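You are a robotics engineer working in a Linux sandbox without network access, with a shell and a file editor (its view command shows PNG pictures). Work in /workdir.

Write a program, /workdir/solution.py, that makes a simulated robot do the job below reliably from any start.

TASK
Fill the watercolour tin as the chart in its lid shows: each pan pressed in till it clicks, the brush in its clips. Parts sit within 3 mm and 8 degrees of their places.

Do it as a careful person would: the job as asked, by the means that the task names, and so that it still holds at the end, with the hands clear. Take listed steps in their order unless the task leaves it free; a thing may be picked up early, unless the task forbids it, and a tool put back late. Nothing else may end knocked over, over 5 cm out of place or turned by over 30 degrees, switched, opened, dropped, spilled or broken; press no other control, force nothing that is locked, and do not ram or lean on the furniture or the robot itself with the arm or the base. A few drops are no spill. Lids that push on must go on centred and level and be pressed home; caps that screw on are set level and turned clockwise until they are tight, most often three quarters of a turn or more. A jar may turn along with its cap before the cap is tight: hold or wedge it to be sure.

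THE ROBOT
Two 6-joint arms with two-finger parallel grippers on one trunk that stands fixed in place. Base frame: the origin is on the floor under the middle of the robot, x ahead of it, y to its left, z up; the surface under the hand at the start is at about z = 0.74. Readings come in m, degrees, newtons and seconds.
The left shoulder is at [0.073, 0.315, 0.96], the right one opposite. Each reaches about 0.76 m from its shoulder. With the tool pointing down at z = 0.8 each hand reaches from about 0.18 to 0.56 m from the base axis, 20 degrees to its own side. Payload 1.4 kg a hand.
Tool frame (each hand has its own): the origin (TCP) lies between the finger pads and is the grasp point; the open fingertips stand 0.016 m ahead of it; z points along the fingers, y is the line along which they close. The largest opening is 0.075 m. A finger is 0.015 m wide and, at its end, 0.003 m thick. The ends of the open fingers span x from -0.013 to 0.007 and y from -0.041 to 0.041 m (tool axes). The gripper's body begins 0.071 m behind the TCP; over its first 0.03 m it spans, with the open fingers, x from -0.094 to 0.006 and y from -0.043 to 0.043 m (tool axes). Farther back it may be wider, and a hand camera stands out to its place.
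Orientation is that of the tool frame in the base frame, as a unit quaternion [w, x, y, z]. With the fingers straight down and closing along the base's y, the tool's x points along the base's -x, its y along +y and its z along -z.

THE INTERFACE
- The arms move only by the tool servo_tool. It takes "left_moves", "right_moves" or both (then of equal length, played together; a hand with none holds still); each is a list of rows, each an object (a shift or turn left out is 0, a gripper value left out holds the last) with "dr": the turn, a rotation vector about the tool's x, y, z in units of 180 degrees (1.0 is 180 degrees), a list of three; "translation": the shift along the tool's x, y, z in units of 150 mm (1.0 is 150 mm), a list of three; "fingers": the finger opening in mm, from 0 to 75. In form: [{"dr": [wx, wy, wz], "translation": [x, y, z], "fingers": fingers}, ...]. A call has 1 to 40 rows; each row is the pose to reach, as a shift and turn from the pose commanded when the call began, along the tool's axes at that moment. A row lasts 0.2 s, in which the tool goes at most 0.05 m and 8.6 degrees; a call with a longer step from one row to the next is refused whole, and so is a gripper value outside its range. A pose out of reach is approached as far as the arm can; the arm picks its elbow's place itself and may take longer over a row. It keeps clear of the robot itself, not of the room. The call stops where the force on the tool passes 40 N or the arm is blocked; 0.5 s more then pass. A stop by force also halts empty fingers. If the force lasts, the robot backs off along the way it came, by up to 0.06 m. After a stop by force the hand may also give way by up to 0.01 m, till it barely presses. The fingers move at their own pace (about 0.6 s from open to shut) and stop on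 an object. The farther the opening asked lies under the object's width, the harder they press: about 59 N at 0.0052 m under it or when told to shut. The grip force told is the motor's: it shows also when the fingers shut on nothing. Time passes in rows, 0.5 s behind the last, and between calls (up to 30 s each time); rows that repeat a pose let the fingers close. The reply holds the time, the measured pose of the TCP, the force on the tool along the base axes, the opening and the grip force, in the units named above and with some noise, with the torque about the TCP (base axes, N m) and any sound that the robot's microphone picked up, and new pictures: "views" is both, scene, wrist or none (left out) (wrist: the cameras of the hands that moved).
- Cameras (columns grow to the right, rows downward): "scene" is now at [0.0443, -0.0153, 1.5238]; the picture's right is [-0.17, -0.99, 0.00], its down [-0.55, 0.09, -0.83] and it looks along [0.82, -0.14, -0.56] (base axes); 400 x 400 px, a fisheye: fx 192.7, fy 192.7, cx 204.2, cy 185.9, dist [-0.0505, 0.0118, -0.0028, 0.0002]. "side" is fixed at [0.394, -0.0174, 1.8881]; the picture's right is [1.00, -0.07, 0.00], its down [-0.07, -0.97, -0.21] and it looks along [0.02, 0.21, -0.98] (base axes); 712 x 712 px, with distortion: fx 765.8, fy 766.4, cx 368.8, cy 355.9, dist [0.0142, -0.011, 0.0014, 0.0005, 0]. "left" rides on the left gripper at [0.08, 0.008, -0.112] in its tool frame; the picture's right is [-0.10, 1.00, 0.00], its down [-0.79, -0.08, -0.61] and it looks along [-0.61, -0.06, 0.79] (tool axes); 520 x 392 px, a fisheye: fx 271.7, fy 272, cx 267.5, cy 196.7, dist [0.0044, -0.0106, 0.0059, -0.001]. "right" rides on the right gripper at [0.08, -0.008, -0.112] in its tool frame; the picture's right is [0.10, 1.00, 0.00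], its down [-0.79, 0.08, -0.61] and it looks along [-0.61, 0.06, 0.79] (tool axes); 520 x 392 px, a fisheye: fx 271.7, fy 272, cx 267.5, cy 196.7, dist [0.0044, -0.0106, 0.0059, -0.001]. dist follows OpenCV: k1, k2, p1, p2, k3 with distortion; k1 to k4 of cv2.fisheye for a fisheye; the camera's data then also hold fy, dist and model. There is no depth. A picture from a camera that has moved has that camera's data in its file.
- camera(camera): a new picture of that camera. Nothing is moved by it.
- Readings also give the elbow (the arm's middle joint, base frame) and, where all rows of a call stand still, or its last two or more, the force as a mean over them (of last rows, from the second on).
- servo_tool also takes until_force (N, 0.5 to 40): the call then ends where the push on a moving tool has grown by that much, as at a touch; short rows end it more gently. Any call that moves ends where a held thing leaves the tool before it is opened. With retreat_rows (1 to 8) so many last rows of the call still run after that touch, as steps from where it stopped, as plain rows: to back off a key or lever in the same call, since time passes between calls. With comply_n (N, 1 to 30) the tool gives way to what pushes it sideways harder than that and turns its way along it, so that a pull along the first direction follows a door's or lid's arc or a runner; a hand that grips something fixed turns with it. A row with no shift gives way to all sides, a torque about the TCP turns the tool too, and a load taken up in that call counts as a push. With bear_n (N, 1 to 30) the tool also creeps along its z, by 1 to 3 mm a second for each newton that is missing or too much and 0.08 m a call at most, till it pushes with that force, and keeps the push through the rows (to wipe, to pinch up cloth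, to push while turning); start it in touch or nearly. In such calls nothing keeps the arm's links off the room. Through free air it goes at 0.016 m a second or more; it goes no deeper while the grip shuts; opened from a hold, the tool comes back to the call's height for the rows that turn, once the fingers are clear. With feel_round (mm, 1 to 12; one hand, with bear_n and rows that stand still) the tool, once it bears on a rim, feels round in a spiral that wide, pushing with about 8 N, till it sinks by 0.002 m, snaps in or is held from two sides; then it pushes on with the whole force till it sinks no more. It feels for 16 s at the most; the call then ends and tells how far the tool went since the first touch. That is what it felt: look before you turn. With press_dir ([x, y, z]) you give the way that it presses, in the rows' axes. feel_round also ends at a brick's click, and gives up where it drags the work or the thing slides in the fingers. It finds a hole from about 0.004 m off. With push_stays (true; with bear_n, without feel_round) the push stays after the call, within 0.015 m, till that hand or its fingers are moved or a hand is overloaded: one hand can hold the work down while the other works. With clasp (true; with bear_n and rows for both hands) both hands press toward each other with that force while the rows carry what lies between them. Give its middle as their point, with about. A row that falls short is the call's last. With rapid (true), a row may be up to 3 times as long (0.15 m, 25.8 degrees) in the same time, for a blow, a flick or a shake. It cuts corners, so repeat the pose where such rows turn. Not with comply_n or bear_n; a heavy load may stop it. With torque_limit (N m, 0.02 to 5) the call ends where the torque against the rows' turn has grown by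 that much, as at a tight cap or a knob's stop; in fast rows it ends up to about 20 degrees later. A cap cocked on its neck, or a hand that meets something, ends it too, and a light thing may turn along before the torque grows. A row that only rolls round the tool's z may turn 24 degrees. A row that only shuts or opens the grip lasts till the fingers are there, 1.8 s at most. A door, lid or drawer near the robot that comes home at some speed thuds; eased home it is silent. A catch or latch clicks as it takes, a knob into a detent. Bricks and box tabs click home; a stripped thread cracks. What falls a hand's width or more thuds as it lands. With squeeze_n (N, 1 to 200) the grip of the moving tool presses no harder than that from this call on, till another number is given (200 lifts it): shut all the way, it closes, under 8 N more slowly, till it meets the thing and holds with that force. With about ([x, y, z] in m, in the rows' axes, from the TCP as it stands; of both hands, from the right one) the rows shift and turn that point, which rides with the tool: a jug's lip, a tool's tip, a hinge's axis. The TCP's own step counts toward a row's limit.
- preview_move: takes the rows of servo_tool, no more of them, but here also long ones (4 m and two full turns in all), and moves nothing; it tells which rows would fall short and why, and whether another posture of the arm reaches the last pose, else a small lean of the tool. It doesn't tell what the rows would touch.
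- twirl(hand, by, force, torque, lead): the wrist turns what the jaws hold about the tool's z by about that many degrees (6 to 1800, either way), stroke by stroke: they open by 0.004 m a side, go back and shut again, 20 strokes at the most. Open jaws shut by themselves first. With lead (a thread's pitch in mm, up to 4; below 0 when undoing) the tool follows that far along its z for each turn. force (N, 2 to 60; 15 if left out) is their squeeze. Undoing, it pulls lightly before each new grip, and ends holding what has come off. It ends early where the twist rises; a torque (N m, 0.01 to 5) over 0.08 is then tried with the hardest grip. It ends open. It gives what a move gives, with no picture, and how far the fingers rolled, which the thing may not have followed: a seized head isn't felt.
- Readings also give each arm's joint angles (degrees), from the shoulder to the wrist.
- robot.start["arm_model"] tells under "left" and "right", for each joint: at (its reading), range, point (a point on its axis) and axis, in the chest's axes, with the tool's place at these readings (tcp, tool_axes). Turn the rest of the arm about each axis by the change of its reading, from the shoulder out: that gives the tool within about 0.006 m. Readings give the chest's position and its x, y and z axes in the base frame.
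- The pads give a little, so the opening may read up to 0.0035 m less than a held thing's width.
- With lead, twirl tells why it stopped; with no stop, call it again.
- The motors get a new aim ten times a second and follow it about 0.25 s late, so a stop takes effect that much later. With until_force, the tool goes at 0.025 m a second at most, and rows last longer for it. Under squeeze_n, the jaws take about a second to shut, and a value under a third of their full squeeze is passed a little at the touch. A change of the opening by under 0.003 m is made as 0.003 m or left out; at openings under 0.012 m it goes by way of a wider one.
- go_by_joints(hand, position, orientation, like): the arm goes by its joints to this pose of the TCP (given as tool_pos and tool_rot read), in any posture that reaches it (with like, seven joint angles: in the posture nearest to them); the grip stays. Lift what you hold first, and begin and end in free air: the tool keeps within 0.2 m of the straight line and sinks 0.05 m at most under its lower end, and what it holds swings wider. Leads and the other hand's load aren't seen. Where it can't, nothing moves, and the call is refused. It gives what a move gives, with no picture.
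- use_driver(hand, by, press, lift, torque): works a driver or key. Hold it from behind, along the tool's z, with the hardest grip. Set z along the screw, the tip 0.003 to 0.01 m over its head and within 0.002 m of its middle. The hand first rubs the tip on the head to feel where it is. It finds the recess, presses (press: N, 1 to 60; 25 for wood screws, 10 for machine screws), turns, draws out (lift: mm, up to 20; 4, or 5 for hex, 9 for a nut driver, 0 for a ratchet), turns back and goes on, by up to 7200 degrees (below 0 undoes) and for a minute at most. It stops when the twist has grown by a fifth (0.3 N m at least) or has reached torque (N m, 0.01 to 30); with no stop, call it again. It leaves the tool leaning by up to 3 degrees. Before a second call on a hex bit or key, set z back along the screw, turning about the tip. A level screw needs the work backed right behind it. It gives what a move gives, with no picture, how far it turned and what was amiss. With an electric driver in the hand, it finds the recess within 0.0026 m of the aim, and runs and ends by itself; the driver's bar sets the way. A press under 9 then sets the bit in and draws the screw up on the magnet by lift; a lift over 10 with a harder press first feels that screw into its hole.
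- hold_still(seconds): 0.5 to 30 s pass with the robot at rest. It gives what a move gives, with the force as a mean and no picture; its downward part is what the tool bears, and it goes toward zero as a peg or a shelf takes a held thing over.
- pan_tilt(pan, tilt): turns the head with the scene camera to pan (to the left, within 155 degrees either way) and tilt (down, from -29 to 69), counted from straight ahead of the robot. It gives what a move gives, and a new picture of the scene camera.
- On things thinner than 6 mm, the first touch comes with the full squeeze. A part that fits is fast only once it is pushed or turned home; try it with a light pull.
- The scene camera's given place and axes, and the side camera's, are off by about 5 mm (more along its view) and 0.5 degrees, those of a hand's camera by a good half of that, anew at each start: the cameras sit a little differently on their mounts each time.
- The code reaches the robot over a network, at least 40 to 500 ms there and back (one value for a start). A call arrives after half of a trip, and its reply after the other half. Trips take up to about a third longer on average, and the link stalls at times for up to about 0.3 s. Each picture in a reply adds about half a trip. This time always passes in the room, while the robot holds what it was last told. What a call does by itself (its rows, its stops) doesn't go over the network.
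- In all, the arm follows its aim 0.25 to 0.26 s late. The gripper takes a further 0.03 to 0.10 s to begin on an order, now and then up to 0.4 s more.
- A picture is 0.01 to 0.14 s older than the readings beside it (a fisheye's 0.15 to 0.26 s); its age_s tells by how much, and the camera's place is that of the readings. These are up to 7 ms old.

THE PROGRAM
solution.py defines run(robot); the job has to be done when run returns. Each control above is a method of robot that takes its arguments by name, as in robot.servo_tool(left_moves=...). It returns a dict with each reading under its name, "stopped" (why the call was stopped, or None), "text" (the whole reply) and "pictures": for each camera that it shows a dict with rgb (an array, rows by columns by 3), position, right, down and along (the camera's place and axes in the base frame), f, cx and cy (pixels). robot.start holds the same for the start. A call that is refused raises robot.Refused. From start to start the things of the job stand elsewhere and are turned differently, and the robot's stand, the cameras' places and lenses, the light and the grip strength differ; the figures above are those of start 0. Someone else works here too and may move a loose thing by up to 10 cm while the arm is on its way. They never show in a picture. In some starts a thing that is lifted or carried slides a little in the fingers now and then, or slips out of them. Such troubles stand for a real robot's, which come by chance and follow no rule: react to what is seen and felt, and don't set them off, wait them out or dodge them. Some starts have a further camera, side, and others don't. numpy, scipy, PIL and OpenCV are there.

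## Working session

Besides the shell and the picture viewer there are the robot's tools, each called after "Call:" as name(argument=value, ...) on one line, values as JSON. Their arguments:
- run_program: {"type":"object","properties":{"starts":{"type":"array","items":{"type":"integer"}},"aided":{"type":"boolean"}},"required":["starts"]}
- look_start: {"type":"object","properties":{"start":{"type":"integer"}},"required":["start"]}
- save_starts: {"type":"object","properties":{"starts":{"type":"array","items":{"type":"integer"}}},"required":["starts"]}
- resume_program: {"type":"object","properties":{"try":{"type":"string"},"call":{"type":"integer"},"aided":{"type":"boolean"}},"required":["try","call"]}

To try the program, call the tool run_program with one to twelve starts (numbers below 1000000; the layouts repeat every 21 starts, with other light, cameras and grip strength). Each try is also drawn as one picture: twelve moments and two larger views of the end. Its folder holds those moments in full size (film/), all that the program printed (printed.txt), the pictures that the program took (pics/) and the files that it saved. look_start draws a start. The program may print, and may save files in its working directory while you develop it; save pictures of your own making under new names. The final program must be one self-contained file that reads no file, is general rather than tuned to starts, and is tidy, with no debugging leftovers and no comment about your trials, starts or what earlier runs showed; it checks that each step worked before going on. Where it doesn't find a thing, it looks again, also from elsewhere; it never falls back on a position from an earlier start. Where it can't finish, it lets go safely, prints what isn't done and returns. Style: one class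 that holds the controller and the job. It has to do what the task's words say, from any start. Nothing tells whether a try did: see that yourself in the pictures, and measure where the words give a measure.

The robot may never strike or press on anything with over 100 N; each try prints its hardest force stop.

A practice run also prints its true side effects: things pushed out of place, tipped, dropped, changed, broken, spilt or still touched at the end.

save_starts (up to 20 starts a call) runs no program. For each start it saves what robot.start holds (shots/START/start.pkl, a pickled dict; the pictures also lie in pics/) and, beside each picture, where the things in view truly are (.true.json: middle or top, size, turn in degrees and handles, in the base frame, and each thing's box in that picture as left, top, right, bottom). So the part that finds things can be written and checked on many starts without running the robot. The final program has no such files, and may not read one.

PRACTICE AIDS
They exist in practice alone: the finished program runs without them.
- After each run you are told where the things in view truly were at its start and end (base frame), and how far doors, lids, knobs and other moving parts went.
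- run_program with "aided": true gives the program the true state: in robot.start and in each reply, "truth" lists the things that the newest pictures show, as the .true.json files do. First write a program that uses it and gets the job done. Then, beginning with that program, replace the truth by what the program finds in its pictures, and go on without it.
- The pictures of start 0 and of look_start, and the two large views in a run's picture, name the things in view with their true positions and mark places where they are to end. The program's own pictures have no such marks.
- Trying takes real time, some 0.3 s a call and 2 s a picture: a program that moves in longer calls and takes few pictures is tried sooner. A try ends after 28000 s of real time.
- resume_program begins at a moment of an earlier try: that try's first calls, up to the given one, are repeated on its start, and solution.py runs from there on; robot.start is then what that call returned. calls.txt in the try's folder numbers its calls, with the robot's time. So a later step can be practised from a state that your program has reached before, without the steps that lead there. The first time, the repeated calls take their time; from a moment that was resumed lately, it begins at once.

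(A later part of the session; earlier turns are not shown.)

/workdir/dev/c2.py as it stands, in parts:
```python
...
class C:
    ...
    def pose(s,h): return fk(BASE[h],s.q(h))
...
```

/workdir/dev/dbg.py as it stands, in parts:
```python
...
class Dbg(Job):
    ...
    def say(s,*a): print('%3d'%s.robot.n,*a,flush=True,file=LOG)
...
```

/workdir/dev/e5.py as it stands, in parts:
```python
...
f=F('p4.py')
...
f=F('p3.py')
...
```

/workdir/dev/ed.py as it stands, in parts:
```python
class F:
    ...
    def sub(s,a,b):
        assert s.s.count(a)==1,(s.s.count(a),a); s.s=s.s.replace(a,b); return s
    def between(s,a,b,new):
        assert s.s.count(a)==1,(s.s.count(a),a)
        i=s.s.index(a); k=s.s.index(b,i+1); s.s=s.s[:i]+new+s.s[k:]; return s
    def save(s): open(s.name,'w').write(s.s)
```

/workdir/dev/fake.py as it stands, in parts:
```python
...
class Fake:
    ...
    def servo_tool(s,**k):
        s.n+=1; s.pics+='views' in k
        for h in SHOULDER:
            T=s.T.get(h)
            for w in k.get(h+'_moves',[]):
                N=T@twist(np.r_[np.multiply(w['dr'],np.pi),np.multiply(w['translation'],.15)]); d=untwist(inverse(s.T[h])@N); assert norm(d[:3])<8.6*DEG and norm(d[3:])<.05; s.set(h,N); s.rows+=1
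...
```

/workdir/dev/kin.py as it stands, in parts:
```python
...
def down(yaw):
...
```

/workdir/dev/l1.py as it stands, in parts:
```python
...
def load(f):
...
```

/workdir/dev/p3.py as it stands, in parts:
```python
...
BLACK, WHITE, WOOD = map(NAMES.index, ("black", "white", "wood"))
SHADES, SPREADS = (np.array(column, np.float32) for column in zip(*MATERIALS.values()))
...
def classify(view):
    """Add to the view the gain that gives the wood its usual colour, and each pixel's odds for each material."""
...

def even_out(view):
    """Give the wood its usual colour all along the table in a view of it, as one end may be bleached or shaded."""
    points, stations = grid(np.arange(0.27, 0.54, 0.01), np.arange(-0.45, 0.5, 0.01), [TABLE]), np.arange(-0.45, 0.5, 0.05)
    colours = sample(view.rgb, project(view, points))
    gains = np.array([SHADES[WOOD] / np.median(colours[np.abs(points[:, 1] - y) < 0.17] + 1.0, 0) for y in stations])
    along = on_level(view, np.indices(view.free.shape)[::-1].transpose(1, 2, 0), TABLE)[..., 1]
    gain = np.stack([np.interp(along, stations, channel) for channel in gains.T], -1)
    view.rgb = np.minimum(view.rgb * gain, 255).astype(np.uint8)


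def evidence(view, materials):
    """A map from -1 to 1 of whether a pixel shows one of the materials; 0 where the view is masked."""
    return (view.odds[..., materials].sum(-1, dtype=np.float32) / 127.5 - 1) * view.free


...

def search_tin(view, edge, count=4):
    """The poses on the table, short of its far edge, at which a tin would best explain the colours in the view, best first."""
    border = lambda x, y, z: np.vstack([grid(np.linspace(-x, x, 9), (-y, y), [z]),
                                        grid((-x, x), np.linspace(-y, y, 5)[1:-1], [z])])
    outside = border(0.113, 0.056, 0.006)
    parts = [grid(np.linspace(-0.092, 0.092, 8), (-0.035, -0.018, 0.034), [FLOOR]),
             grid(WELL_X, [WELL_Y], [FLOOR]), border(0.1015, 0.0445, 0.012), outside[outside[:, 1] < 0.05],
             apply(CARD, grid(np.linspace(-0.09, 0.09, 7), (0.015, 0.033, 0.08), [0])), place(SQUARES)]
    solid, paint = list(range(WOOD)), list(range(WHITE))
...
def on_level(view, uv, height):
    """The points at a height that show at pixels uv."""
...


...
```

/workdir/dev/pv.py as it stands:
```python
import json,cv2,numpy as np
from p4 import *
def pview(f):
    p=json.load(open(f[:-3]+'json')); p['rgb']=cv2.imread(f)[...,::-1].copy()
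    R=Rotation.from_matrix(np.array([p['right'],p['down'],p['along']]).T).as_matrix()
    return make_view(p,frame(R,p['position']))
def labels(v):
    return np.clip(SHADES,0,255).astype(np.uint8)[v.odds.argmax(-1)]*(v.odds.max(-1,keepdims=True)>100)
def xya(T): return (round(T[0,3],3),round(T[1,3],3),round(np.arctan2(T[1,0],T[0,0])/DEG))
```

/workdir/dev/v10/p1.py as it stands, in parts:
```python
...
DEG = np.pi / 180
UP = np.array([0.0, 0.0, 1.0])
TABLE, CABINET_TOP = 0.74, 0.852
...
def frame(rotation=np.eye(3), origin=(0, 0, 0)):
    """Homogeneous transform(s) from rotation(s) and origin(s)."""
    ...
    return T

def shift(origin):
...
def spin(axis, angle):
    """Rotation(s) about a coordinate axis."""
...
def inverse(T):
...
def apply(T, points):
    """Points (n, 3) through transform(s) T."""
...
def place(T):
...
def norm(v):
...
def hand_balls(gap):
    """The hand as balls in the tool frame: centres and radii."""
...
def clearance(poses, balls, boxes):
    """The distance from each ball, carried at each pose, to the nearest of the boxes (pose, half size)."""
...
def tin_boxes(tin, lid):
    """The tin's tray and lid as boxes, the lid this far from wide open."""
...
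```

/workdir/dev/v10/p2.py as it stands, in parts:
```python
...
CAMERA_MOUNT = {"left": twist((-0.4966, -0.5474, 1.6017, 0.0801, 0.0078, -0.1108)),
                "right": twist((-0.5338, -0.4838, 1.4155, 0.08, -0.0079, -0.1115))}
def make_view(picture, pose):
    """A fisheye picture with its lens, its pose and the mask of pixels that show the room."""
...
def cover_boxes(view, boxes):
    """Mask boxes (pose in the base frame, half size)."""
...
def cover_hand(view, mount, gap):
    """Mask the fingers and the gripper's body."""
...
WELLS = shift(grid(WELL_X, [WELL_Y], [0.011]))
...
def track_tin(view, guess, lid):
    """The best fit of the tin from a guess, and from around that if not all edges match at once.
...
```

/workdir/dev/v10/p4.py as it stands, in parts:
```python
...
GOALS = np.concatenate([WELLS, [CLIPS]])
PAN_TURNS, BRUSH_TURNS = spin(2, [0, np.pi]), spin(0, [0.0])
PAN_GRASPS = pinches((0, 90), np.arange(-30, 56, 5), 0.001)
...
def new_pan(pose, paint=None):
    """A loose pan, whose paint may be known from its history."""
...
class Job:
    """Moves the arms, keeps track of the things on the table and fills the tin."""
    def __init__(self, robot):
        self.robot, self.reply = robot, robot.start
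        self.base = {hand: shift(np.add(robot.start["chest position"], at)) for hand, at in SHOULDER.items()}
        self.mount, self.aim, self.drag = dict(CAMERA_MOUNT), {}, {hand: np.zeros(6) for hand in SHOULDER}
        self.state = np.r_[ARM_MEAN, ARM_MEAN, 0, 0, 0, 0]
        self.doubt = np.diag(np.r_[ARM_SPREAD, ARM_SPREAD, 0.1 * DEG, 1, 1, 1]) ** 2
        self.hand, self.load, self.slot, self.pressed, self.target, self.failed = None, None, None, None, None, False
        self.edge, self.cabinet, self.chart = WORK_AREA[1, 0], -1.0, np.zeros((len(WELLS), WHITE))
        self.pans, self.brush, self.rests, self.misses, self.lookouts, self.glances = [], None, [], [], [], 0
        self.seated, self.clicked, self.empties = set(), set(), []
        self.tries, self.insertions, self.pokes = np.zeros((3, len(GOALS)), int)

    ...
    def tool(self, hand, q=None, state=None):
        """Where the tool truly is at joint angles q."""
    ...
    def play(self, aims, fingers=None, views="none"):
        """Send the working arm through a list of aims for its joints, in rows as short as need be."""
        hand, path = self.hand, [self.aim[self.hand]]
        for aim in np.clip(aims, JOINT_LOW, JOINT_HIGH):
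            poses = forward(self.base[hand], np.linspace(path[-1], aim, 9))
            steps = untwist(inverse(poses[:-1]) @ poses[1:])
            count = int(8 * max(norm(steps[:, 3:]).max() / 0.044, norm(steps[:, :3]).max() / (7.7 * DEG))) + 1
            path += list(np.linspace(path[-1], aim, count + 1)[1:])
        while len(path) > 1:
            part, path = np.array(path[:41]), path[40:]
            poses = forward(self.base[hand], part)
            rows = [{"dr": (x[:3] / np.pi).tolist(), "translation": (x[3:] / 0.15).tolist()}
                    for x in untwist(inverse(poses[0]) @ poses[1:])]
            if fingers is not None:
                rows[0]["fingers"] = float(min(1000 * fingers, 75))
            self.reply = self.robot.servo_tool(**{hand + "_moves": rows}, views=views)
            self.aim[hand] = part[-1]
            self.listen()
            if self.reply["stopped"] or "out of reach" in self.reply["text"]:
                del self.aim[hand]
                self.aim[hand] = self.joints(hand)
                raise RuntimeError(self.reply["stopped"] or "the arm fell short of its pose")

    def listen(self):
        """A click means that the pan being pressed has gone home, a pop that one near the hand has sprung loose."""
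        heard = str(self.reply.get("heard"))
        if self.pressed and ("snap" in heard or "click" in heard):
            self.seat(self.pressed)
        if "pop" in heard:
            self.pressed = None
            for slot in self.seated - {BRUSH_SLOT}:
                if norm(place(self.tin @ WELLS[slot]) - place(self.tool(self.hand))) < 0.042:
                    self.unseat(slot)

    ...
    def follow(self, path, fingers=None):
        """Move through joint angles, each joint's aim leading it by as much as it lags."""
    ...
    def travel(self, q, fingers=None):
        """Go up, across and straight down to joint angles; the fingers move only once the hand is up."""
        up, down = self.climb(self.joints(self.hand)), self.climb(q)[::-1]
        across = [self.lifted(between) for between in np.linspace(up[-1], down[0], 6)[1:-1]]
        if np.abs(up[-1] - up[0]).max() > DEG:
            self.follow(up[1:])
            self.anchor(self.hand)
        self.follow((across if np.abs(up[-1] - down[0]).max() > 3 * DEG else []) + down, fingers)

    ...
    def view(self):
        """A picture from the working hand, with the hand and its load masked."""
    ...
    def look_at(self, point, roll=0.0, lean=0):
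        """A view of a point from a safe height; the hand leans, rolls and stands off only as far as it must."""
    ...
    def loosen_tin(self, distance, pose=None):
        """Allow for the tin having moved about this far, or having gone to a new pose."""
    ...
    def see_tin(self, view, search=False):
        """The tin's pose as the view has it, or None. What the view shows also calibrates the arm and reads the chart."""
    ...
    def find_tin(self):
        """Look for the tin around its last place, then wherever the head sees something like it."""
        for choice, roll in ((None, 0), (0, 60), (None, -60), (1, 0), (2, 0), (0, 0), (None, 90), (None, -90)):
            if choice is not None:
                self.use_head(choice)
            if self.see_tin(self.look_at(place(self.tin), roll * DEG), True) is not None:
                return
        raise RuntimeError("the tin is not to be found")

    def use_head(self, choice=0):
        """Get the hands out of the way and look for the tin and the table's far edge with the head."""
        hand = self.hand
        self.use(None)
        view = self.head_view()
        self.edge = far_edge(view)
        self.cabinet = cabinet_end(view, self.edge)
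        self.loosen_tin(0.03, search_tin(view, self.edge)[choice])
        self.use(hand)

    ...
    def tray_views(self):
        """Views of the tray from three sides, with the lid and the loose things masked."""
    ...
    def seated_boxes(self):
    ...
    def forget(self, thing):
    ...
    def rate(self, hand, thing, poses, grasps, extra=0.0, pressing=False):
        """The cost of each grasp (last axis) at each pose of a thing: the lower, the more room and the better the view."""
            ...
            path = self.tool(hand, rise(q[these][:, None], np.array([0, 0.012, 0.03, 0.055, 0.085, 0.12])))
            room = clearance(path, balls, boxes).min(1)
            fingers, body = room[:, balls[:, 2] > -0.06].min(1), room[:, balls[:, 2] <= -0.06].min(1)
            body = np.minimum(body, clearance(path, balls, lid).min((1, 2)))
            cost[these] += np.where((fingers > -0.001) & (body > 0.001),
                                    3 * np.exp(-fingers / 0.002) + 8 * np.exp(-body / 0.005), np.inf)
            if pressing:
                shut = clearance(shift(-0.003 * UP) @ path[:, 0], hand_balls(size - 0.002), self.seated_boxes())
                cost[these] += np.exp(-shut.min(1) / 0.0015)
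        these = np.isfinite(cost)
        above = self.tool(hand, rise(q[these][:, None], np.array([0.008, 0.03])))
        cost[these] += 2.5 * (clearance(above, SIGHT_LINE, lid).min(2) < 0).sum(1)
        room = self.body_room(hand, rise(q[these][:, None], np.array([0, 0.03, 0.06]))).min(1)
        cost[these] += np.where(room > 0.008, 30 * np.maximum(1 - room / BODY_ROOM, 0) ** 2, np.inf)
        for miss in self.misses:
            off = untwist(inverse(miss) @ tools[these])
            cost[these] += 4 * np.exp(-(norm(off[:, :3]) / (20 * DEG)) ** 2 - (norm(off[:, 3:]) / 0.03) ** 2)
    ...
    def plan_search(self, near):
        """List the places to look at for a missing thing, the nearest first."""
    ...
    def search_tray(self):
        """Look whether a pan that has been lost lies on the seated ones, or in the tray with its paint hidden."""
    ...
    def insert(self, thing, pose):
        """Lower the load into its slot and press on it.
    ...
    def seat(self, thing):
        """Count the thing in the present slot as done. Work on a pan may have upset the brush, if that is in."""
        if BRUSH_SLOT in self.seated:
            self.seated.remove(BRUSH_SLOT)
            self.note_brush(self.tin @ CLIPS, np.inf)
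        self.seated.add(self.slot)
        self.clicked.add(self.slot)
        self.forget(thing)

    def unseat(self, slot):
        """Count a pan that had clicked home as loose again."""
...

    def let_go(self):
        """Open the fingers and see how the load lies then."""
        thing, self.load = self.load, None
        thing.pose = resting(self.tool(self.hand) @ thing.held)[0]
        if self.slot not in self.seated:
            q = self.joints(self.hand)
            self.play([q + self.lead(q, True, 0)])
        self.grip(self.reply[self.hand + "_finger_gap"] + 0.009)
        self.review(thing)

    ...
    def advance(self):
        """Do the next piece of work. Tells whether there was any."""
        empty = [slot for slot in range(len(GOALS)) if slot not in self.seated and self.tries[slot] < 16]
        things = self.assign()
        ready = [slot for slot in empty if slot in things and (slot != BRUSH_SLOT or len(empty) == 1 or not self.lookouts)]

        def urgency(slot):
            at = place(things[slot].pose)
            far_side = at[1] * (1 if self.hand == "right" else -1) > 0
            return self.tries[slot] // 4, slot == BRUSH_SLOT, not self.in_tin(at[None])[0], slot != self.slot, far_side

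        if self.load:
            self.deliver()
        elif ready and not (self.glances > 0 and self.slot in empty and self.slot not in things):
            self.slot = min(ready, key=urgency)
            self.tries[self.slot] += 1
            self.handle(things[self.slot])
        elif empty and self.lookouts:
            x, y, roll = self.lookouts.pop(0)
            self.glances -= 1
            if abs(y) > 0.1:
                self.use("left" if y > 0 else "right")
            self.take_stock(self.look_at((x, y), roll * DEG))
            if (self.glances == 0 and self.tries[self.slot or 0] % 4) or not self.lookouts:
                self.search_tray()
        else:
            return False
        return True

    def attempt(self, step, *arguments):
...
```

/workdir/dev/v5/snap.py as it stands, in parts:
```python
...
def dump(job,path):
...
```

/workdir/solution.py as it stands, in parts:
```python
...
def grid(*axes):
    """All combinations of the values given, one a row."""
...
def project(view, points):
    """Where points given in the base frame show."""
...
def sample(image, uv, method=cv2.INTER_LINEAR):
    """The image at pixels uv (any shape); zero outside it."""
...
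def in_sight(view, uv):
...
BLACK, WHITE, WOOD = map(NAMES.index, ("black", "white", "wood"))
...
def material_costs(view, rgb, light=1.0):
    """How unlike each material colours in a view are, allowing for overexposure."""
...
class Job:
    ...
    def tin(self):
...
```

```bash
cd /workdir/dev; cat > au1.py <<'E'
# gather well patches from logged aided runs: (true state of each well, patch colours)
from pv import *
import glob,rec,sys,pickle
PN=[n+' pan' for n in 'gamboge cadmium crimson mauve cobalt viridian umber lampblack'.split()]
runs=[r for r in sorted(glob.glob('/workdir/runs/04[4-9]*')+glob.glob('/workdir/runs/050*'))][int(sys.argv[1])::2]
out=[]
for run in runs:
    try: L=rec.load(run)
    except Exception: continue
    T={}; n=0
    for i,e in enumerate(L):
        r=e[2]
        if 'refused' in r: continue
        T.update({t['name']:t for t in r.get('truth',[])})
        for hand,p in r['pictures'].items():
            if hand not in('left','right') or r[hand+'_finger_gap']<0.07 or i<14: continue
            if not any(t['name']=='watercolour tin' for t in r.get('truth',[])): continue
            w=T['watercolour tin']; tin=shift([*w['centre'][:2],TABLE])@spin(2,w['yaw']*DEG)
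            tcp=np.array(r[hand+'_tool_pos'])
            if norm(tcp[:2]-place(tin)[:2])>0.14: continue
            p=dict(p,rgb=cv2.imdecode(p['png'],1))
            R=Rotation.from_matrix(np.array([p['right'],p['down'],p['along']]).T).as_matrix()
            v=make_view(p,frame(R,p['position'])); cover_hand(v,CAMERA_MOUNT[hand],0.075); classify(v)
            fit=max((track_tin(v,g,0) for g in search_tin(v,0.7,1)),key=lambda f:f.score)
            if not fit.sure: continue
            loc=np.array([apply(inverse(tin),[T[k]['centre']])[0] if k in T else (1,1,1) for k in PN])
            state=[1 if norm(loc[k]-place(WELLS[k]))<0.002 else 0 if norm(loc-place(WELLS[k])).min()>0.02 else -1 for k in range(8)]
            cover_boxes(v,tin_boxes(fit.pose,fit.lid)[1:])
            v.odds=None; v.rgb=cv2.imencode('.png',v.rgb)[1]; v.free=cv2.imencode('.png',v.free)[1]; v.tin=fit.pose
            out.append((run.split('/')[-1],i,state,v))
    pickle.dump(out,open(f'au_{sys.argv[1]}.pkl','wb'))
print(len(out))
E
export OPENBLAS_NUM_THREADS=1; (timeout 540 python au1.py 0 & timeout 540 python au1.py 1; wait); ls -la au_*.pkl
```

```text
558
673
-rw-r--r-- 1 agent agent 215881480 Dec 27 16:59 au_0.pkl
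-rw-r--r-- 1 agent agent 182840360 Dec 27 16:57 au_1.pkl
```

```bash
cd /workdir/dev; cmp ../solution.py v9/solution_050.py && echo "solution = 050"; cat > au2.py <<'E'
from pv import *
import pickle
D=sum((pickle.load(open(f'au_{p}.pkl','rb')) for p in (0,1)),[])
rows=[]
for run,i,state,v in D:
    v.rgb=cv2.imdecode(v.rgb,1); v.free=cv2.imdecode(v.free,0)
    top=project(v,apply(v.tin@WELLS,grid((-0.004,0,0.004),(-0.007,0,0.007),[0.006])))
    floor=project(v,apply(v.tin@WELLS,grid((-0.006,0,0.006),(-0.028,0.026),[-0.0056])))
    shown=in_sight(v,top).all(1)
    paint=np.median(sample(v.rgb,top),1)*v.gain
    fl=sample(v.rgb,floor)*v.gain
    cost=material_costs(v,paint.astype(np.float32))
    for k in range(8):
        if shown[k] and state[k]>=0:
            c=np.log(paint[k]+10); ref=np.log(np.median(fl[in_sight(v,floor)],0)+10)
            rows.append((int(run[:3]),int(run.split('start')[1]),i,k,state[k],cost[k,k],cost[k,WHITE],cost[k].min(),*(c-ref)))
A=np.array(rows); np.save('au.npy',A)
np.set_printoptions(precision=2,suppress=True,linewidth=150)
for k in range(8):
    for s in (0,1):
        m=(A[:,3]==k)&(A[:,4]==s)
        print(k,s,m.sum(),'white-own',np.quantile(A[m,6]-A[m,5],[0,.01,.05,.5,.95,.99,1]),'pale',np.quantile(A[m,8:].min(1),[0,.01,.05,.5,.95,.99,1]))
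E
python au2.py
```

```text
solution = 050
0 0 487 white-own [-7.11 -6.98 -6.79 -5.92 -5.02 -4.24 -3.26] pale [-0.63 -0.41 -0.28  0.04  0.2   0.23  0.28]
0 1 515 white-own [-5.57 -4.53  7.22 10.83 12.83 13.04 13.48] pale [-1.85 -1.75 -1.57 -0.91 -0.34  0.05  0.31]
1 0 655 white-own [-8.26 -7.39 -6.87 -5.64 -4.39 -3.43 -2.81] pale [-0.93 -0.38 -0.23  0.03  0.18  0.22  0.26]
1 1 452 white-own [-6.01 -5.38 -3.1  11.74 13.11 13.2  13.25] pale [-1.82 -1.54 -1.4  -0.95 -0.31  0.28  0.33]
2 0 633 white-own [-8.04 -8.03 -7.94 -7.42 -6.73 -5.87 -5.39] pale [-0.58 -0.35 -0.21  0.04  0.17  0.2   0.26]
2 1 534 white-own [-6.91 11.02 14.3  19.9  20.83 20.9  20.93] pale [-1.46 -1.32 -1.24 -0.98 -0.62 -0.45  0.29]
3 0 760 white-own [-8.71 -8.18 -7.56 -6.12 -4.92 -3.92 -2.86] pale [-0.54 -0.36 -0.19  0.03  0.17  0.22  0.27]
3 1 426 white-own [ 6.88  7.45 10.55 15.32 16.95 17.22 17.41] pale [-1.21 -1.15 -1.08 -0.86 -0.56 -0.38 -0.14]
4 0 765 white-own [-7.2  -7.13 -7.   -6.1  -5.   -4.22 -2.8 ] pale [-0.85 -0.43 -0.25  0.02  0.16  0.21  0.28]
4 1 420 white-own [-0.85  1.8   5.5  11.33 12.57 12.75 12.95] pale [-1.32 -1.28 -1.2  -0.95 -0.58 -0.18  0.07]
5 0 837 white-own [-7.59 -7.15 -6.95 -6.   -4.84 -3.67 -2.38] pale [-0.57 -0.41 -0.22  0.02  0.17  0.21  0.25]
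5 1 315 white-own [-6.96 -6.24 -5.41 17.27 20.16 20.33 20.4 ] pale [-1.34 -1.32 -1.21 -0.93  0.21  0.26  0.28]
6 0 871 white-own [-6.81 -6.74 -6.67 -6.3  -5.54 -4.97 -4.54] pale [-0.59 -0.45 -0.23  0.02  0.17  0.22  0.3 ]
6 1 248 white-own [-4.54  3.52  5.83 10.46 11.51 11.64 11.79] pale [-1.47 -1.42 -1.32 -1.01 -0.65 -0.53 -0.05]
7 0 808 white-own [-6.75 -6.58 -6.49 -5.89 -4.43 -3.24  2.9 ] pale [-0.94 -0.57 -0.26 -0.01  0.16  0.21  0.37]
7 1 268 white-own [-1.95 -1.36  0.23  3.25  4.42  4.68  6.1 ] pale [-1.37 -1.27 -1.21 -0.96 -0.75 -0.65 -0.49]
```

```bash
cd /workdir/dev; cat > au3.py <<'E'
from pv import *
import pickle
D={(int(r[:3]),int(r.split('start')[1]),i):v for r,i,s,v in sum((pickle.load(open(f'au_{p}.pkl','rb')) for p in (0,1)),[])}
A=np.load('au.npy'); score=A[:,6]-A[:,5]
bad=A[((A[:,4]==1)&(score<-2.5))|((A[:,4]==0)&(score>-2.2))]
seen=set(); ims=[]
for r in bad:
    key=(int(r[0]),int(r[1]),int(r[3]),int(r[4]))
    if key in seen: continue
    seen.add(key); v=D[(key[0],key[1],int(r[2]))]; rgb=cv2.imdecode(v.rgb,1)
    im=sample(rgb,project(v,apply(v.tin,grid(np.arange(50,-50,-.7),np.arange(-110,110,.7),[17])[:,[1,0,2]]/1000))).reshape(143,-1,3).copy()
    cv2.putText(im,'%d %d %d w%d s%d %.1f'%(*r[:5],r[6]-r[5]),(3,138),0,.5,(255,0,255),1); ims.append(im)
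print(len(bad),len(ims)); ims=ims[:16]
while len(ims)%4: ims.append(0*ims[0])
cv2.imwrite('m1.png',np.vstack([np.hstack(ims[i:i+4]) for i in range(0,len(ims),4)])[...,::-1])
E
python au3.py
```

```text
96 10
```

View /workdir/dev/m1.png

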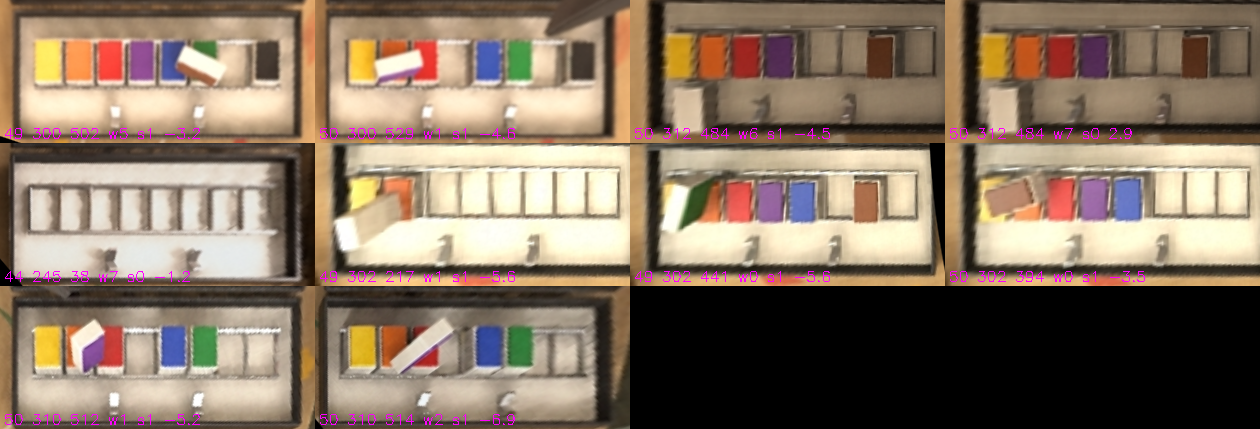

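```bash
cd /workdir/dev; rm au_?.pkl; cat > st1.py <<'E'
from pv import *
import pickle
np.set_printoptions(precision=1,suppress=True,linewidth=170)
TIN=pickle.load(open('tins.pkl','rb')); A=np.array(sum((pickle.load(open(f'h3_{p}.pkl','rb')) for p in (0,1)),[]))
class R: start={'chest position':[0,0,0.96]}
pitch=np.tile(np.arange(-30,56,5),2)
j=Job(R); j.state[-3:]=0.5,0,0
for turn in (0,):
    j.seated={2,4}; pose=j.tin@WELLS[3]
    print([(int(p),round(1e3*float(clearance(pose@g,hand_balls(0.028),j.seated_boxes()).min()),1)) for p,g in zip(pitch[:18],PAN_GRASPS)])
for l,(x,y,a) in sorted(TIN.items()):
    m=(A[:,0]%21==l)&(A[:,1]==0); j=Job(R); j.state[-3:]=x,y,a*DEG; j.edge,j.cabinet=np.median(A[m,2]),np.median(A[m,3]); s=''
    for slot in range(8):
        j.seated=set(range(8))-{slot}; pan=new_pan(j.tin@WELLS[slot]); goal=shift(0.003*UP)@j.tin@GOALS[slot]
        c=np.array([j.rate(h,pan,goal@PAN_TURNS,PAN_GRASPS,3*np.abs(PAN_GRASPS[:,0,1]),True).min(0) for h in j.base])
        k=c.min(0); b=k.argmin(); ok=(pitch>=-10)&(pitch<=35)&(np.arange(36)<18)
        s+=' %s%3d:%4.1f/%4.1f'%('LR'[c[:,b].argmin()],pitch[b]+(b>=18)*900,k[b],k[ok].min())
    print('%2d'%l,s)
E
python st1.py
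```

```text
[(-30, 0.1), (-25, 1.3), (-20, 2.5), (-15, 3.0), (-10, 3.6), (-5, 4.1), (0, 3.9), (5, 4.0), (10, 4.4), (15, 5.0), (20, 5.7), (25, 5.2), (30, 4.9), (35, 4.7), (40, 4.9), (45, 5.3), (50, 4.3), (55, 3.3)]
 0  L 10: 1.6/ 1.6 L 10: 1.7/ 1.7 L 10: 1.8/ 1.8 L 15: 2.1/ 2.1 L 15: 2.5/ 2.5 L 20: 3.1/ 3.1 L 25: 4.0/ 4.0 L 30: 5.1/ 5.1
 1  R 10: 1.2/ 1.2 R 10: 1.3/ 1.3 R 10: 1.4/ 1.4 R 10: 1.6/ 1.6 R 15: 2.1/ 2.1 R 15: 2.6/ 2.6 R 20: 3.5/ 3.5 R 25: 4.8/ 4.8
 2  R 20: 3.2/ 3.2 R 15: 2.5/ 2.5 R 15: 2.1/ 2.1 R 10: 1.7/ 1.7 L 10: 1.5/ 1.5 L 10: 1.4/ 1.4 L 10: 1.3/ 1.3 L 10: 1.2/ 1.2
 3  L 20: 3.0/ 3.0 L 15: 2.3/ 2.3 L 10: 2.0/ 2.0 L 10: 1.7/ 1.7 L 10: 1.5/ 1.5 L 10: 1.5/ 1.5 L 10: 1.4/ 1.4 L 10: 1.4/ 1.4
 4  R 10: 1.6/ 1.6 R 10: 1.7/ 1.7 R 15: 2.1/ 2.1 R 15: 2.5/ 2.5 R 20: 3.1/ 3.1 L -5: 3.5/ 3.5 L  0: 2.9/ 2.9 L 15: 2.5/ 2.5
 5  L 15: 2.6/ 2.6 L 15: 2.1/ 2.1 L 10: 1.7/ 1.7 L 10: 1.5/ 1.5 L 10: 1.4/ 1.4 L 10: 1.3/ 1.3 L 10: 1.2/ 1.2 L 10: 1.2/ 1.2
 6  L 10: 1.0/ 1.0 L 10: 1.1/ 1.1 L 10: 1.1/ 1.1 L 10: 1.1/ 1.1 L 10: 1.2/ 1.2 L 10: 1.3/ 1.3 L 10: 1.4/ 1.4 L 10: 1.5/ 1.5
 7  L 10: 1.3/ 1.3 L 10: 1.4/ 1.4 L 10: 1.5/ 1.5 L 10: 1.7/ 1.7 L 15: 2.1/ 2.1 L 15: 2.6/ 2.6 L 20: 3.4/ 3.4 L 25: 4.5/ 4.5
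 8  R 10: 1.1/ 1.1 R 10: 1.1/ 1.1 R 10: 1.2/ 1.2 R 10: 1.2/ 1.2 R 10: 1.3/ 1.3 R 10: 1.3/ 1.3 R 10: 1.4/ 1.4 L 10: 1.5/ 1.5
 9  R 10: 1.2/ 1.2 R 10: 1.2/ 1.2 R 10: 1.2/ 1.2 R 10: 1.3/ 1.3 R 10: 1.3/ 1.3 R 10: 1.3/ 1.3 R 10: 1.4/ 1.4 L 10: 1.4/ 1.4
10  R  5: 1.0/ 1.0 R 10: 1.0/ 1.0 R 10: 1.1/ 1.1 R 10: 1.1/ 1.1 R 10: 1.2/ 1.2 R 10: 1.2/ 1.2 R 10: 1.3/ 1.3 R 10: 1.4/ 1.4
11  L 10: 1.2/ 1.2 L 10: 1.2/ 1.2 L 10: 1.3/ 1.3 L 10: 1.4/ 1.4 L 10: 1.6/ 1.6 L 15: 2.1/ 2.1 L 20: 2.9/ 2.9 L 25: 4.2/ 4.2
12  R 10: 1.2/ 1.2 R 10: 1.2/ 1.2 R 10: 1.2/ 1.2 R 10: 1.3/ 1.3 R 10: 1.3/ 1.3 R 10: 1.3/ 1.3 R 10: 1.4/ 1.4 R 10: 1.4/ 1.4
13  R 10: 1.3/ 1.3 R 10: 1.4/ 1.4 R 10: 1.6/ 1.6 R 15: 2.1/ 2.1 R 15: 2.7/ 2.7 L -5: 3.4/ 3.4 L-10: 4.0/ 4.0 L-10: 4.5/ 4.5
14  R 10: 1.3/ 1.3 R 10: 1.3/ 1.3 R 10: 1.3/ 1.3 R 10: 1.3/ 1.3 R 10: 1.2/ 1.2 R 10: 1.2/ 1.2 R 10: 1.2/ 1.2 R 10: 1.2/ 1.2
15  L 30: 6.1/ 6.1 L 25: 4.6/ 4.6 L 20: 3.4/ 3.4 L 15: 2.6/ 2.6 L 15: 2.1/ 2.1 L 10: 1.7/ 1.7 L 10: 1.5/ 1.5 L 10: 1.4/ 1.4
16  L 10: 1.2/ 1.2 L 10: 1.3/ 1.3 L 10: 1.3/ 1.3 L 10: 1.4/ 1.4 L 10: 1.5/ 1.5 L 20: 2.6/ 2.6 L 25: 3.8/ 3.8 L 30: 5.2/ 5.2
17  R 10: 1.1/ 1.1 R 10: 1.2/ 1.2 R 10: 1.3/ 1.3 R 10: 1.3/ 1.3 R 10: 1.5/ 1.5 L 10: 1.5/ 1.5 L 10: 1.6/ 1.6 L 10: 1.7/ 1.7
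18  R 20: 3.3/ 3.3 R 15: 2.6/ 2.6 R 15: 2.1/ 2.1 R 10: 1.7/ 1.7 R 10: 1.5/ 1.5 R 10: 1.4/ 1.4 R 10: 1.4/ 1.4 R 10: 1.3/ 1.3
19  R 25: 4.6/ 4.6 R 20: 3.3/ 3.3 R 15: 2.4/ 2.4 R 10: 1.9/ 1.9 R 10: 1.5/ 1.5 R 10: 1.4/ 1.4 R 10: 1.3/ 1.3 R 10: 1.2/ 1.2
20  R 25: 4.3/ 4.3 R 20: 3.1/ 3.1 R 15: 2.2/ 2.2 R 10: 1.8/ 1.8 R 10: 1.5/ 1.5 R 10: 1.4/ 1.4 R 10: 1.3/ 1.3 R 10: 1.2/ 1.2
```

```bash
cd /workdir/dev; python - <<'E'
from ed import F
f=F('p3.py')
f.between('def even_out(view):','def evidence(','''def even_out(view):
    """Give the wood its usual colour all along the table in a view of it, as one end may be bleached or shaded."""
    stations = np.arange(-0.45, 0.5, 0.05)
    points = grid(np.arange(0.27, 0.54, 0.01), np.arange(-0.45, 0.5, 0.01), [TABLE])
    colours = sample(view.rgb, project(view, points)) + 1.0
    gains = np.array([SHADES[WOOD] / np.median(colours[np.abs(points[:, 1] - y) < 0.17], 0) for y in stations])
    along = on_level(view, np.indices(view.free.shape)[::-1].transpose(1, 2, 0), TABLE)[..., 1]
    gain = np.stack([np.interp(along, stations, channel) for channel in gains.T], -1)
    view.rgb = np.minimum(view.rgb * gain, 255).astype(np.uint8)
    classify(view)


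''')
f.sub('''def search_tin(view, edge, count=4):''','''def bare_wells(view, paints):
    """For each well, how much more it looks empty than filled with its paint; zero where it is out of sight."""
    uv = project(view, apply(view.tin @ WELLS, grid((-0.004, 0, 0.004), (-0.007, 0, 0.007), [0.006])))
    costs = material_costs(view, np.float32(np.median(sample(view.rgb, uv), 1) * view.gain))
    return (costs[range(len(WELLS)), paints] - costs[:, WHITE] - 2.2) * in_sight(view, uv).all(1)


def search_tin(view, edge, count=4):''')
f.save()
f=F('p4.py')
f.sub('''        self.seated, self.clicked, self.empties = set(), set(), []
''','''        self.seated, self.clicked, self.empties, self.checked = set(), set(), [], True
''')
f.sub('''            self.reply = self.robot.servo_tool(**{hand + "_moves": rows}, views=views)
            self.aim[hand] = part[-1]
            self.listen()
''','''            start = place(self.tool(hand))
            self.reply = self.robot.servo_tool(**{hand + "_moves": rows}, views=views)
            self.aim[hand] = part[-1]
            self.listen([start, place(self.tool(hand))])
''')
f.sub('''    def listen(self):
        """A click means that the pan being pressed has gone home, a pop that one near the hand has sprung loose."""''',
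'''    def listen(self, way):
        """A click means that the pan being pressed has gone home, a pop that one near the hand's way has sprung loose."""''')
f.sub('''norm(place(self.tin @ WELLS[slot]) - place(self.tool(self.hand))) < 0.042:''','''norm(place(self.tin @ WELLS[slot]) - way).min() < 0.042:''')
f.sub('''        """Go up, across and straight down to joint angles; the fingers move only once the hand is up."""''',
'''        """Go up, across and, after coming to rest, straight down to joint angles; the fingers move only once the hand is up."""''')
f.sub('''        self.follow((across if np.abs(up[-1] - down[0]).max() > 3 * DEG else []) + down, fingers)''',
'''        self.follow((across + down[:1] * 4 if np.abs(up[-1] - down[0]).max() > 3 * DEG else []) + down, fingers)''')
f.sub('''        """Look for the tin around its last place, then wherever the head sees something like it."""''',
'''        """Look for the tin around its last place, then wherever the head sees something like it, then along the table."""''')
f.sub('''        raise RuntimeError("the tin is not to be found")''','''        for y, roll in grid((0, 0.12, -0.12), (0, 70, -70)):
            if self.see_tin(self.look_at((self.edge - 0.18, y), roll * DEG), True) is not None:
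                return
        raise RuntimeError("the tin is not to be found")''')
f.sub('''        self.loosen_tin(0.03, search_tin(view, self.edge)[choice])''','''        even_out(view)
        self.loosen_tin(0.03, search_tin(view, self.edge)[choice])''')
f.sub('''cost[these] += np.exp(-shut.min(1) / 0.0015)''','''cost[these] += np.exp(np.minimum(0.0025 - shut.min(1), 0.003) / 0.001)''')
f.sub('''        self.clicked.add(self.slot)
        self.forget(thing)
''','''        self.clicked.add(self.slot)
        self.checked = False
        self.forget(thing)
''')
f.sub('''    def let_go(self):''','''    def check_wells(self):
        """Look whether the pans that count as done are still in their wells; one that is not is looked for anew."""
        bare = sum((bare_wells(view, self.colours()) for view in self.tray_views()), np.zeros(len(WELLS)))
        for slot in self.seated.intersection(np.flatnonzero(bare > 0).tolist()):
            self.seated.remove(slot)
            self.clicked.remove(slot)
            self.plan_search(place(self.tin @ WELLS[slot]))
        self.checked = True

    def let_go(self):''')
f.sub('''                self.search_tray()
        else:
''','''                self.search_tray()
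        elif not self.checked:
            self.check_wells()
        else:
''')
f.save()
E
grep -n "clicked" p4.py; grep -n "def listen\|def seat\|def travel\|def use_head" dbg.py x5.py x4.py; sed -n 1,200p dbg.py | head -120; cat x5.py wrapper.py
```

```text
87:        self.seated, self.clicked, self.empties, self.checked = set(), set(), [], True
812:            if self.pokes[self.slot] < 1 + (self.slot in self.clicked):
814:            if self.slot in self.clicked:
862:            return self.clicked.discard(self.slot)
922:                if self.slot in self.clicked or fingers_first or (entered and self.insertions[self.slot] % 2 == 0):
989:        self.clicked.add(self.slot)
994:        """Count a pan that had clicked home as loose again."""
1004:            self.clicked.remove(slot)
1019:        """Measure a thing anew after touching it, unless it has clicked home."""
import time,sys,functools
from p4 import *
import rec
np.set_printoptions(suppress=True,linewidth=220,precision=1)
PN='gamboge cadmium crimson mauve cobalt viridian umber lampblack'.split(); PN=[n+' pan' for n in PN]+['travel brush']
LOG=None; LIMIT=3000; SNAP='st'
import snap
class Dbg(Job):
    def __init__(s,r):
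        super().__init__(r); s.T={}; s.tag=''; s.stocking=False; s.t0=time.process_time()
        r.hook=lambda:dict(qc={h:v.copy() for h,v in s.aim.items()},tag=s.tag,state=s.state.copy(),mount=dict(s.mount),hand=s.hand,slot=s.slot,held=s.load.held.copy() if s.load else None,seated=set(s.seated))
    def say(s,*a): print('%3d'%s.robot.n,*a,flush=True,file=LOG)
    def truth(s,n):
        s.T.update({t['name']:t for t in s.reply.get('truth',[])}); return s.T.get(n)
    def err(s,pose):
        t=s.truth(PN[s.slot])
        return '' if not t else 'err %s tilt %.0f/%d'%((place(pose)-t['centre'])*1e3,np.degrees(np.arccos(np.clip(pose[2,2],-1,1))),t['tilt'])
    def rel(s):
        t,w=s.truth(PN[s.slot]),s.truth('watercolour tin')
        if not t or not w: return ''
        T=shift([*w['centre'][:2],TABLE])@spin(2,w['yaw']*DEG)@GOALS[s.slot]
        return 'true %s yaw %d tilt %d'%(apply(inverse(T),[t['centre']])[0]*1e3,(t['yaw']-w['yaw']+90)%180-90,t['tilt'])
    def play(s,*a,**k):
        try: super().play(*a,**k)
        finally:
            s.truth('')
            if s.reply.get('heard'): s.say('   heard',s.reply['heard'])
            f=s.reply[s.hand+'_contact_force']
            if s.tag=='press' or norm(f)>12: s.say('   F',f,s.tag,s.reply[s.hand+'_tool_pos'][2],s.rel() if s.slot is not None else '')
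    def prepare(s):
        s.tag='prep'; super().prepare(); s.say('edge %.3f'%s.edge,'tin',s.state[-3:]*(1e3,1e3,1/DEG),'chart',s.colours(),np.sort(s.chart,1)[:,1].min(),'cpu %.0f'%(time.process_time()-s.t0))
        for h in s.base: s.say(h,s.state[ARM_STATE[h]]/ARM_UNITS)
        s.say(' '.join('%s%d:%.0f(%.0f,%.0f)'%(NAMES[p.colour.argmin()][:3],len(p.sightings),np.sort(p.colour)[1]-p.colour.min(),*place(p.pose)[:2]*1e3) for p in s.pans),'brush',s.brush and place(s.brush.pose)*1e3)
    def plan(s,thing):
        p=super().plan(thing); q=s.reach(p.hand,p.pose@p.grasp); g=(p.pose@p.grasp)
        s.say('  plan',p.hand,'final' if p.final else 'stop','%.1f'%p.cost,'pitch %.0f'%np.degrees(-np.arcsin(g[2,0])),'w %.0f'%(width(thing,p.grasp)*1e3),'up %.2f'%p.pose[2,2],np.round(q/DEG)); return p
    def handle(s,thing):
        s.tag='handle'; s.say('HANDLE',PN[s.slot],'t=%.0f'%s.reply['time'],s.err(thing.pose)); super().handle(thing)
    def fetch(s,thing):
        s.tag='fetch'; super().fetch(thing); s.load and s.say('  held',place(s.load.held)*1e3,'gap',s.reply[s.hand+'_finger_gap'],s.load.precise)
    def deliver(s):
        s.tag='deliver'; super().deliver(); s.say('  DONE' if s.slot in s.seated else '  left',PN[s.slot],s.rel())
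    def measure(s,thing,view,*a):
        s.truth(''); ok=super().measure(thing,view,*a)
        if s.stocking:
            if not ok: s.say('  gone',NAMES[thing.colour.argmin()],place(thing.pose)*1e3)
        else: s.say('  meas',ok,s.err(thing.pose),'misfit %.3f'%thing.sightings[-1].misfit if thing is not s.brush and thing.sightings else '')
        return ok
    def poke(s,thing):
        s.tag='poke'; s.say('  POKE',s.rel()); super().poke(thing); s.say('  DONE' if s.slot in s.seated else '  left',PN[s.slot],s.rel())
    def review(s,thing):
        super().review(thing); t=s.assign().get(s.slot)
        if s.slot not in s.seated: s.say('  review',t and s.err(t.pose),t and s.slot<8 and s.in_well(t,s.slot))
    def unseat(s,slot): s.say('  UNSEAT',PN[slot]); super().unseat(slot)
    def see_clips(s,view):
        import p4; tb=p4.track_brush
        def spy(v,g,sp): f=tb(v,g,sp); s.say('  clips' if not s.load else '  heldclips',f.sides,f.ends,place(inverse(g)@f.pose)*1e3,s.rel()); return f
        p4.track_brush=spy
        try: return super().see_clips(view)
        finally: p4.track_brush=tb
    def advance(s):
        if SNAP: snap.dump(s,SNAP+'/%d.pkl'%s.robot.n)
        if s.reply['time']>LIMIT: s.say('TIME LIMIT'); return False
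        return super().advance()
    def track_load(s,view):
        super().track_load(view); t=s.truth(PN[s.slot]); T=s.tool(s.hand); l=s.load
        s.say('  load',place(l.held)*1e3,'turn',untwist(l.held@inverse(l.grasped))[:3]/DEG,*(['true',apply(inverse(T),[t['centre']])[0]*1e3,'tilt %.0f/%d'%(np.degrees(np.arccos(np.clip((T@l.held)[2,2],-1,1))),t['tilt'])] if t else []))
    def settle(s,goal):
        s.ns+=1; q=s.joints(s.hand); super().settle(goal); s.say('    settle',np.array2string((goal-q)/DEG,precision=2),np.array2string((s.joints(s.hand)-goal)/DEG,precision=2))
    def line_up(s,target,held,hover,slack):
        s.ns=0; super().line_up(target,held,hover,slack); P=s.tool(s.hand)@held; s.goal=target
        G=s.tool(s.hand,s.sunk(s.joints(s.hand),held,target[2,3]+hover-.004))@held
        s.say('  line %.0f n%d'%(hover*1e3,s.ns),(place(G)-place(target))[:2]*1e3,'z %.1f'%((P[2,3]-target[2,3])*1e3),untwist(inverse(target)@P)[:3]/DEG)
    def sink(s,target,held):
        n=s.robot.n; super().sink(target,held); P=s.tool(s.hand)@held
        s.say('  sink n%d'%(s.robot.n-n),(place(P)-place(target))*1e3,s.rel() if s.load else '')
    def press(s,*a):
        tag,s.tag=s.tag,'press'
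        try: return super().press(*a)
        finally: s.tag=tag
    def see_tin(s,view,search=False):
        a=s.tin; r=super().see_tin(view,search)
        if r is None and (search or s.tag=='deliver'): s.say('  no tin',search)
        elif norm(place(a)-place(s.tin))>.004: s.say('  tin moved',(place(s.tin)-place(a))*1e3)
        return r
    def take_stock(s,view,around=None):
        old=list(s.pans); s.stocking=True; super().take_stock(view,around); s.stocking=False; new=[p for p in s.pans if not any(p is o for o in old)]
        if s.tag!='prep' and (around is None or new): s.say('  stock',place(view.pose)*1e3,['%s(%.0f,%.0f)'%(NAMES[p.colour.argmin()][:3],*place(p.pose)[:2]*1e3) for p in new])
    def search_tray(s):
        n,k=len(s.pans),s.robot.n; super().search_tray()
        if s.robot.n>k: s.say('  TRAY',[(len(p.sightings),s.err(p.pose)) for p in s.pans[n:]])
    def recover(s): s.tag='recover'; s.say('RECOVER'); super().recover()
def run(robot,cls=None):
    global LOG
    import p4,traceback
    LOG=open('dbg.txt','w')
    j=(cls or Dbg)(rec.Rec(robot)); p4.print=j.say
    try: j.run()
    except Exception: LOG.write(traceback.format_exc()); print(traceback.format_exc()[-300:])
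    j.say('t=%.0f cpu %.0f'%(j.reply['time'],time.process_time()-j.t0)); print('seated',sorted(j.seated),'tries',j.tries)
def restore(s,run,n):
    x=rec.load('/workdir/runs/'+run)[n+1][3]
    s.aim,s.state,s.mount,s.hand,s.seated=x['qc'],x['state'],x['mount'],x['hand'],x['seated']
    s.doubt=s.doubt*0.01; s.doubt[-3:,-3:]=np.diag([.001,.001,.01])**2; s.edge=0.62; s.tries[0]=1
from dbg import *
import dbg,p4
class Drop(Dbg):
    """drops pans into the tin, turned over"""
    def dropplan(s,thing):
        rng=s.rng; n=600
        R=Rotation.random(n*4,random_state=rng).as_matrix(); R=R[R[:,2,2]<0.1][:n]
        if not s.load: s.spot=np.array([rng.uniform(-.07,.07),rng.uniform(-.02,.015),0.032])
        poses=frame(R,np.tile(apply(s.tin,[s.spot])[0],(len(R),1)))
        offers=[(s.hand,inverse(thing.held)[None],np.zeros(1),True)] if s.load else s.offers(thing); plans=[]
        for hand,grasps,take,precise in offers:
            best=np.argsort(take)[:40]
            cost=s.rate(hand,thing,poses,squared(grasps[best]),take[best]+30*(poses[:,2,2,None]+1))
            i,k=np.unravel_index(cost.argmin(),cost.shape)
            plans.append(SimpleNamespace(cost=cost.min(),hand=hand,grasp=grasps[best][k],pose=poses[i],final=False,precise=False))
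        p=min(plans,key=lambda p:p.cost); s.say('  dropplan',p.hand,p.cost,p.pose[2,2])
        if not np.isfinite(p.cost): raise RuntimeError('no drop')
        return p
    def drop(s,slot):
        s.slot=slot; thing=s.assign()[slot]; s.plan=s.dropplan
        try:
            s.fetch(thing); p=s.dropplan(thing); s.head_for(p.pose@p.grasp,0.0); s.grip(0.06); s.load=None; s.forget(thing)
        finally: del s.plan
    def looks(s):
        for hand in (s.hand,[h for h in s.base if h!=s.hand][0]):
            s.use(hand)
            for roll,lean,along in ((75,0,0.04),(0,28,0),(-75,0,-0.04)):
                s.see_tin(s.look_at(place(s.tin@shift((along,0,0))),roll*DEG,lean)); s.say('LOOK',hand,roll)
        t=s.truth(PN[s.slot]); s.say('DROPPED',PN[s.slot],t and (apply(inverse(s.tin),[t['centre']])[0]*1e3,t['tilt']))
    def run(s):
        s.rng=np.random.default_rng(int(s.reply['left_tool_pos'][0]*1e5)); s.prepare()
        for slot in s.rng.permutation(8)[:5]:
            if slot in s.assign():
                if s.attempt(s.drop,slot) is None: s.attempt(s.looks)
                elif s.load: break
class Slip(Drop):
    """the whole job, but some pans fall into the tin, turned over"""
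    run=Job.run
    def prepare(s):
        s.rng=np.random.default_rng(int(s.reply['left_tool_pos'][0]*1e5)); s.due=[2,4,5,6]; super().prepare(); dbg.LIMIT=4500
    def fetch(s,thing):
        if s.slot==8 or s.tries[s.slot]>1 or not s.due or len(s.seated)<s.due[0]: return super().fetch(thing)
        try: p0=s.dropplan(thing)
        except RuntimeError: return super().fetch(thing)
        s.plan=s.dropplan
        try: super().fetch(thing)
        finally: del s.plan
        try: p=s.dropplan(thing)
        except RuntimeError: return
        s.head_for(p.pose@p.grasp,0.0); s.grip(0.06); s.due.pop(0); s.load=None
        s.travel(s.lifted(s.joints(s.hand))); s.view(); t=s.truth(PN[s.slot]); s.say('DROPPED',PN[s.slot],t and (apply(inverse(s.tin),[t['centre']])[0]*1e3,t['tilt']))
        s.target=None; s.lose(thing,place(p.pose),'slip')
import sys,os; sys.path.insert(0,'/workdir/dev'); os.environ['OPENBLAS_NUM_THREADS']='1'
import dbg
def run(robot): dbg.run(robot)
```

```bash
cd /workdir/dev; sed -i 's/self.clicked.remove(slot)/self.clicked.discard(slot)/' p4.py; cat > x6.py <<'E'
from dbg import *
import dbg
class Fake(Dbg):
    """counts the third pan as seated without touching it"""
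    faked=False
    def handle(s,thing):
        if not s.faked and len(s.seated)==2:
            s.faked=True; s.tries[s.slot]=1; s.say('FAKE SEAT',PN[s.slot]); return s.seat(thing)
        super().handle(thing)
    def check_wells(s):
        import p4; b=p4.bare_wells
        def spy(v,c): r=b(v,c); s.say('  BARE',r); return r
        p4.bare_wells=spy
        try: super().check_wells()
        finally: p4.bare_wells=b
        s.say('CHECKED',sorted(s.seated))
E
cat > ../solution.py <<'E'
import sys,os; sys.path.insert(0,'/workdir/dev'); os.environ['OPENBLAS_NUM_THREADS']='1'
import dbg,x6
def run(robot): dbg.run(robot,x6.Fake)
E
python -c "import x6"
```

```text
(no output)
```

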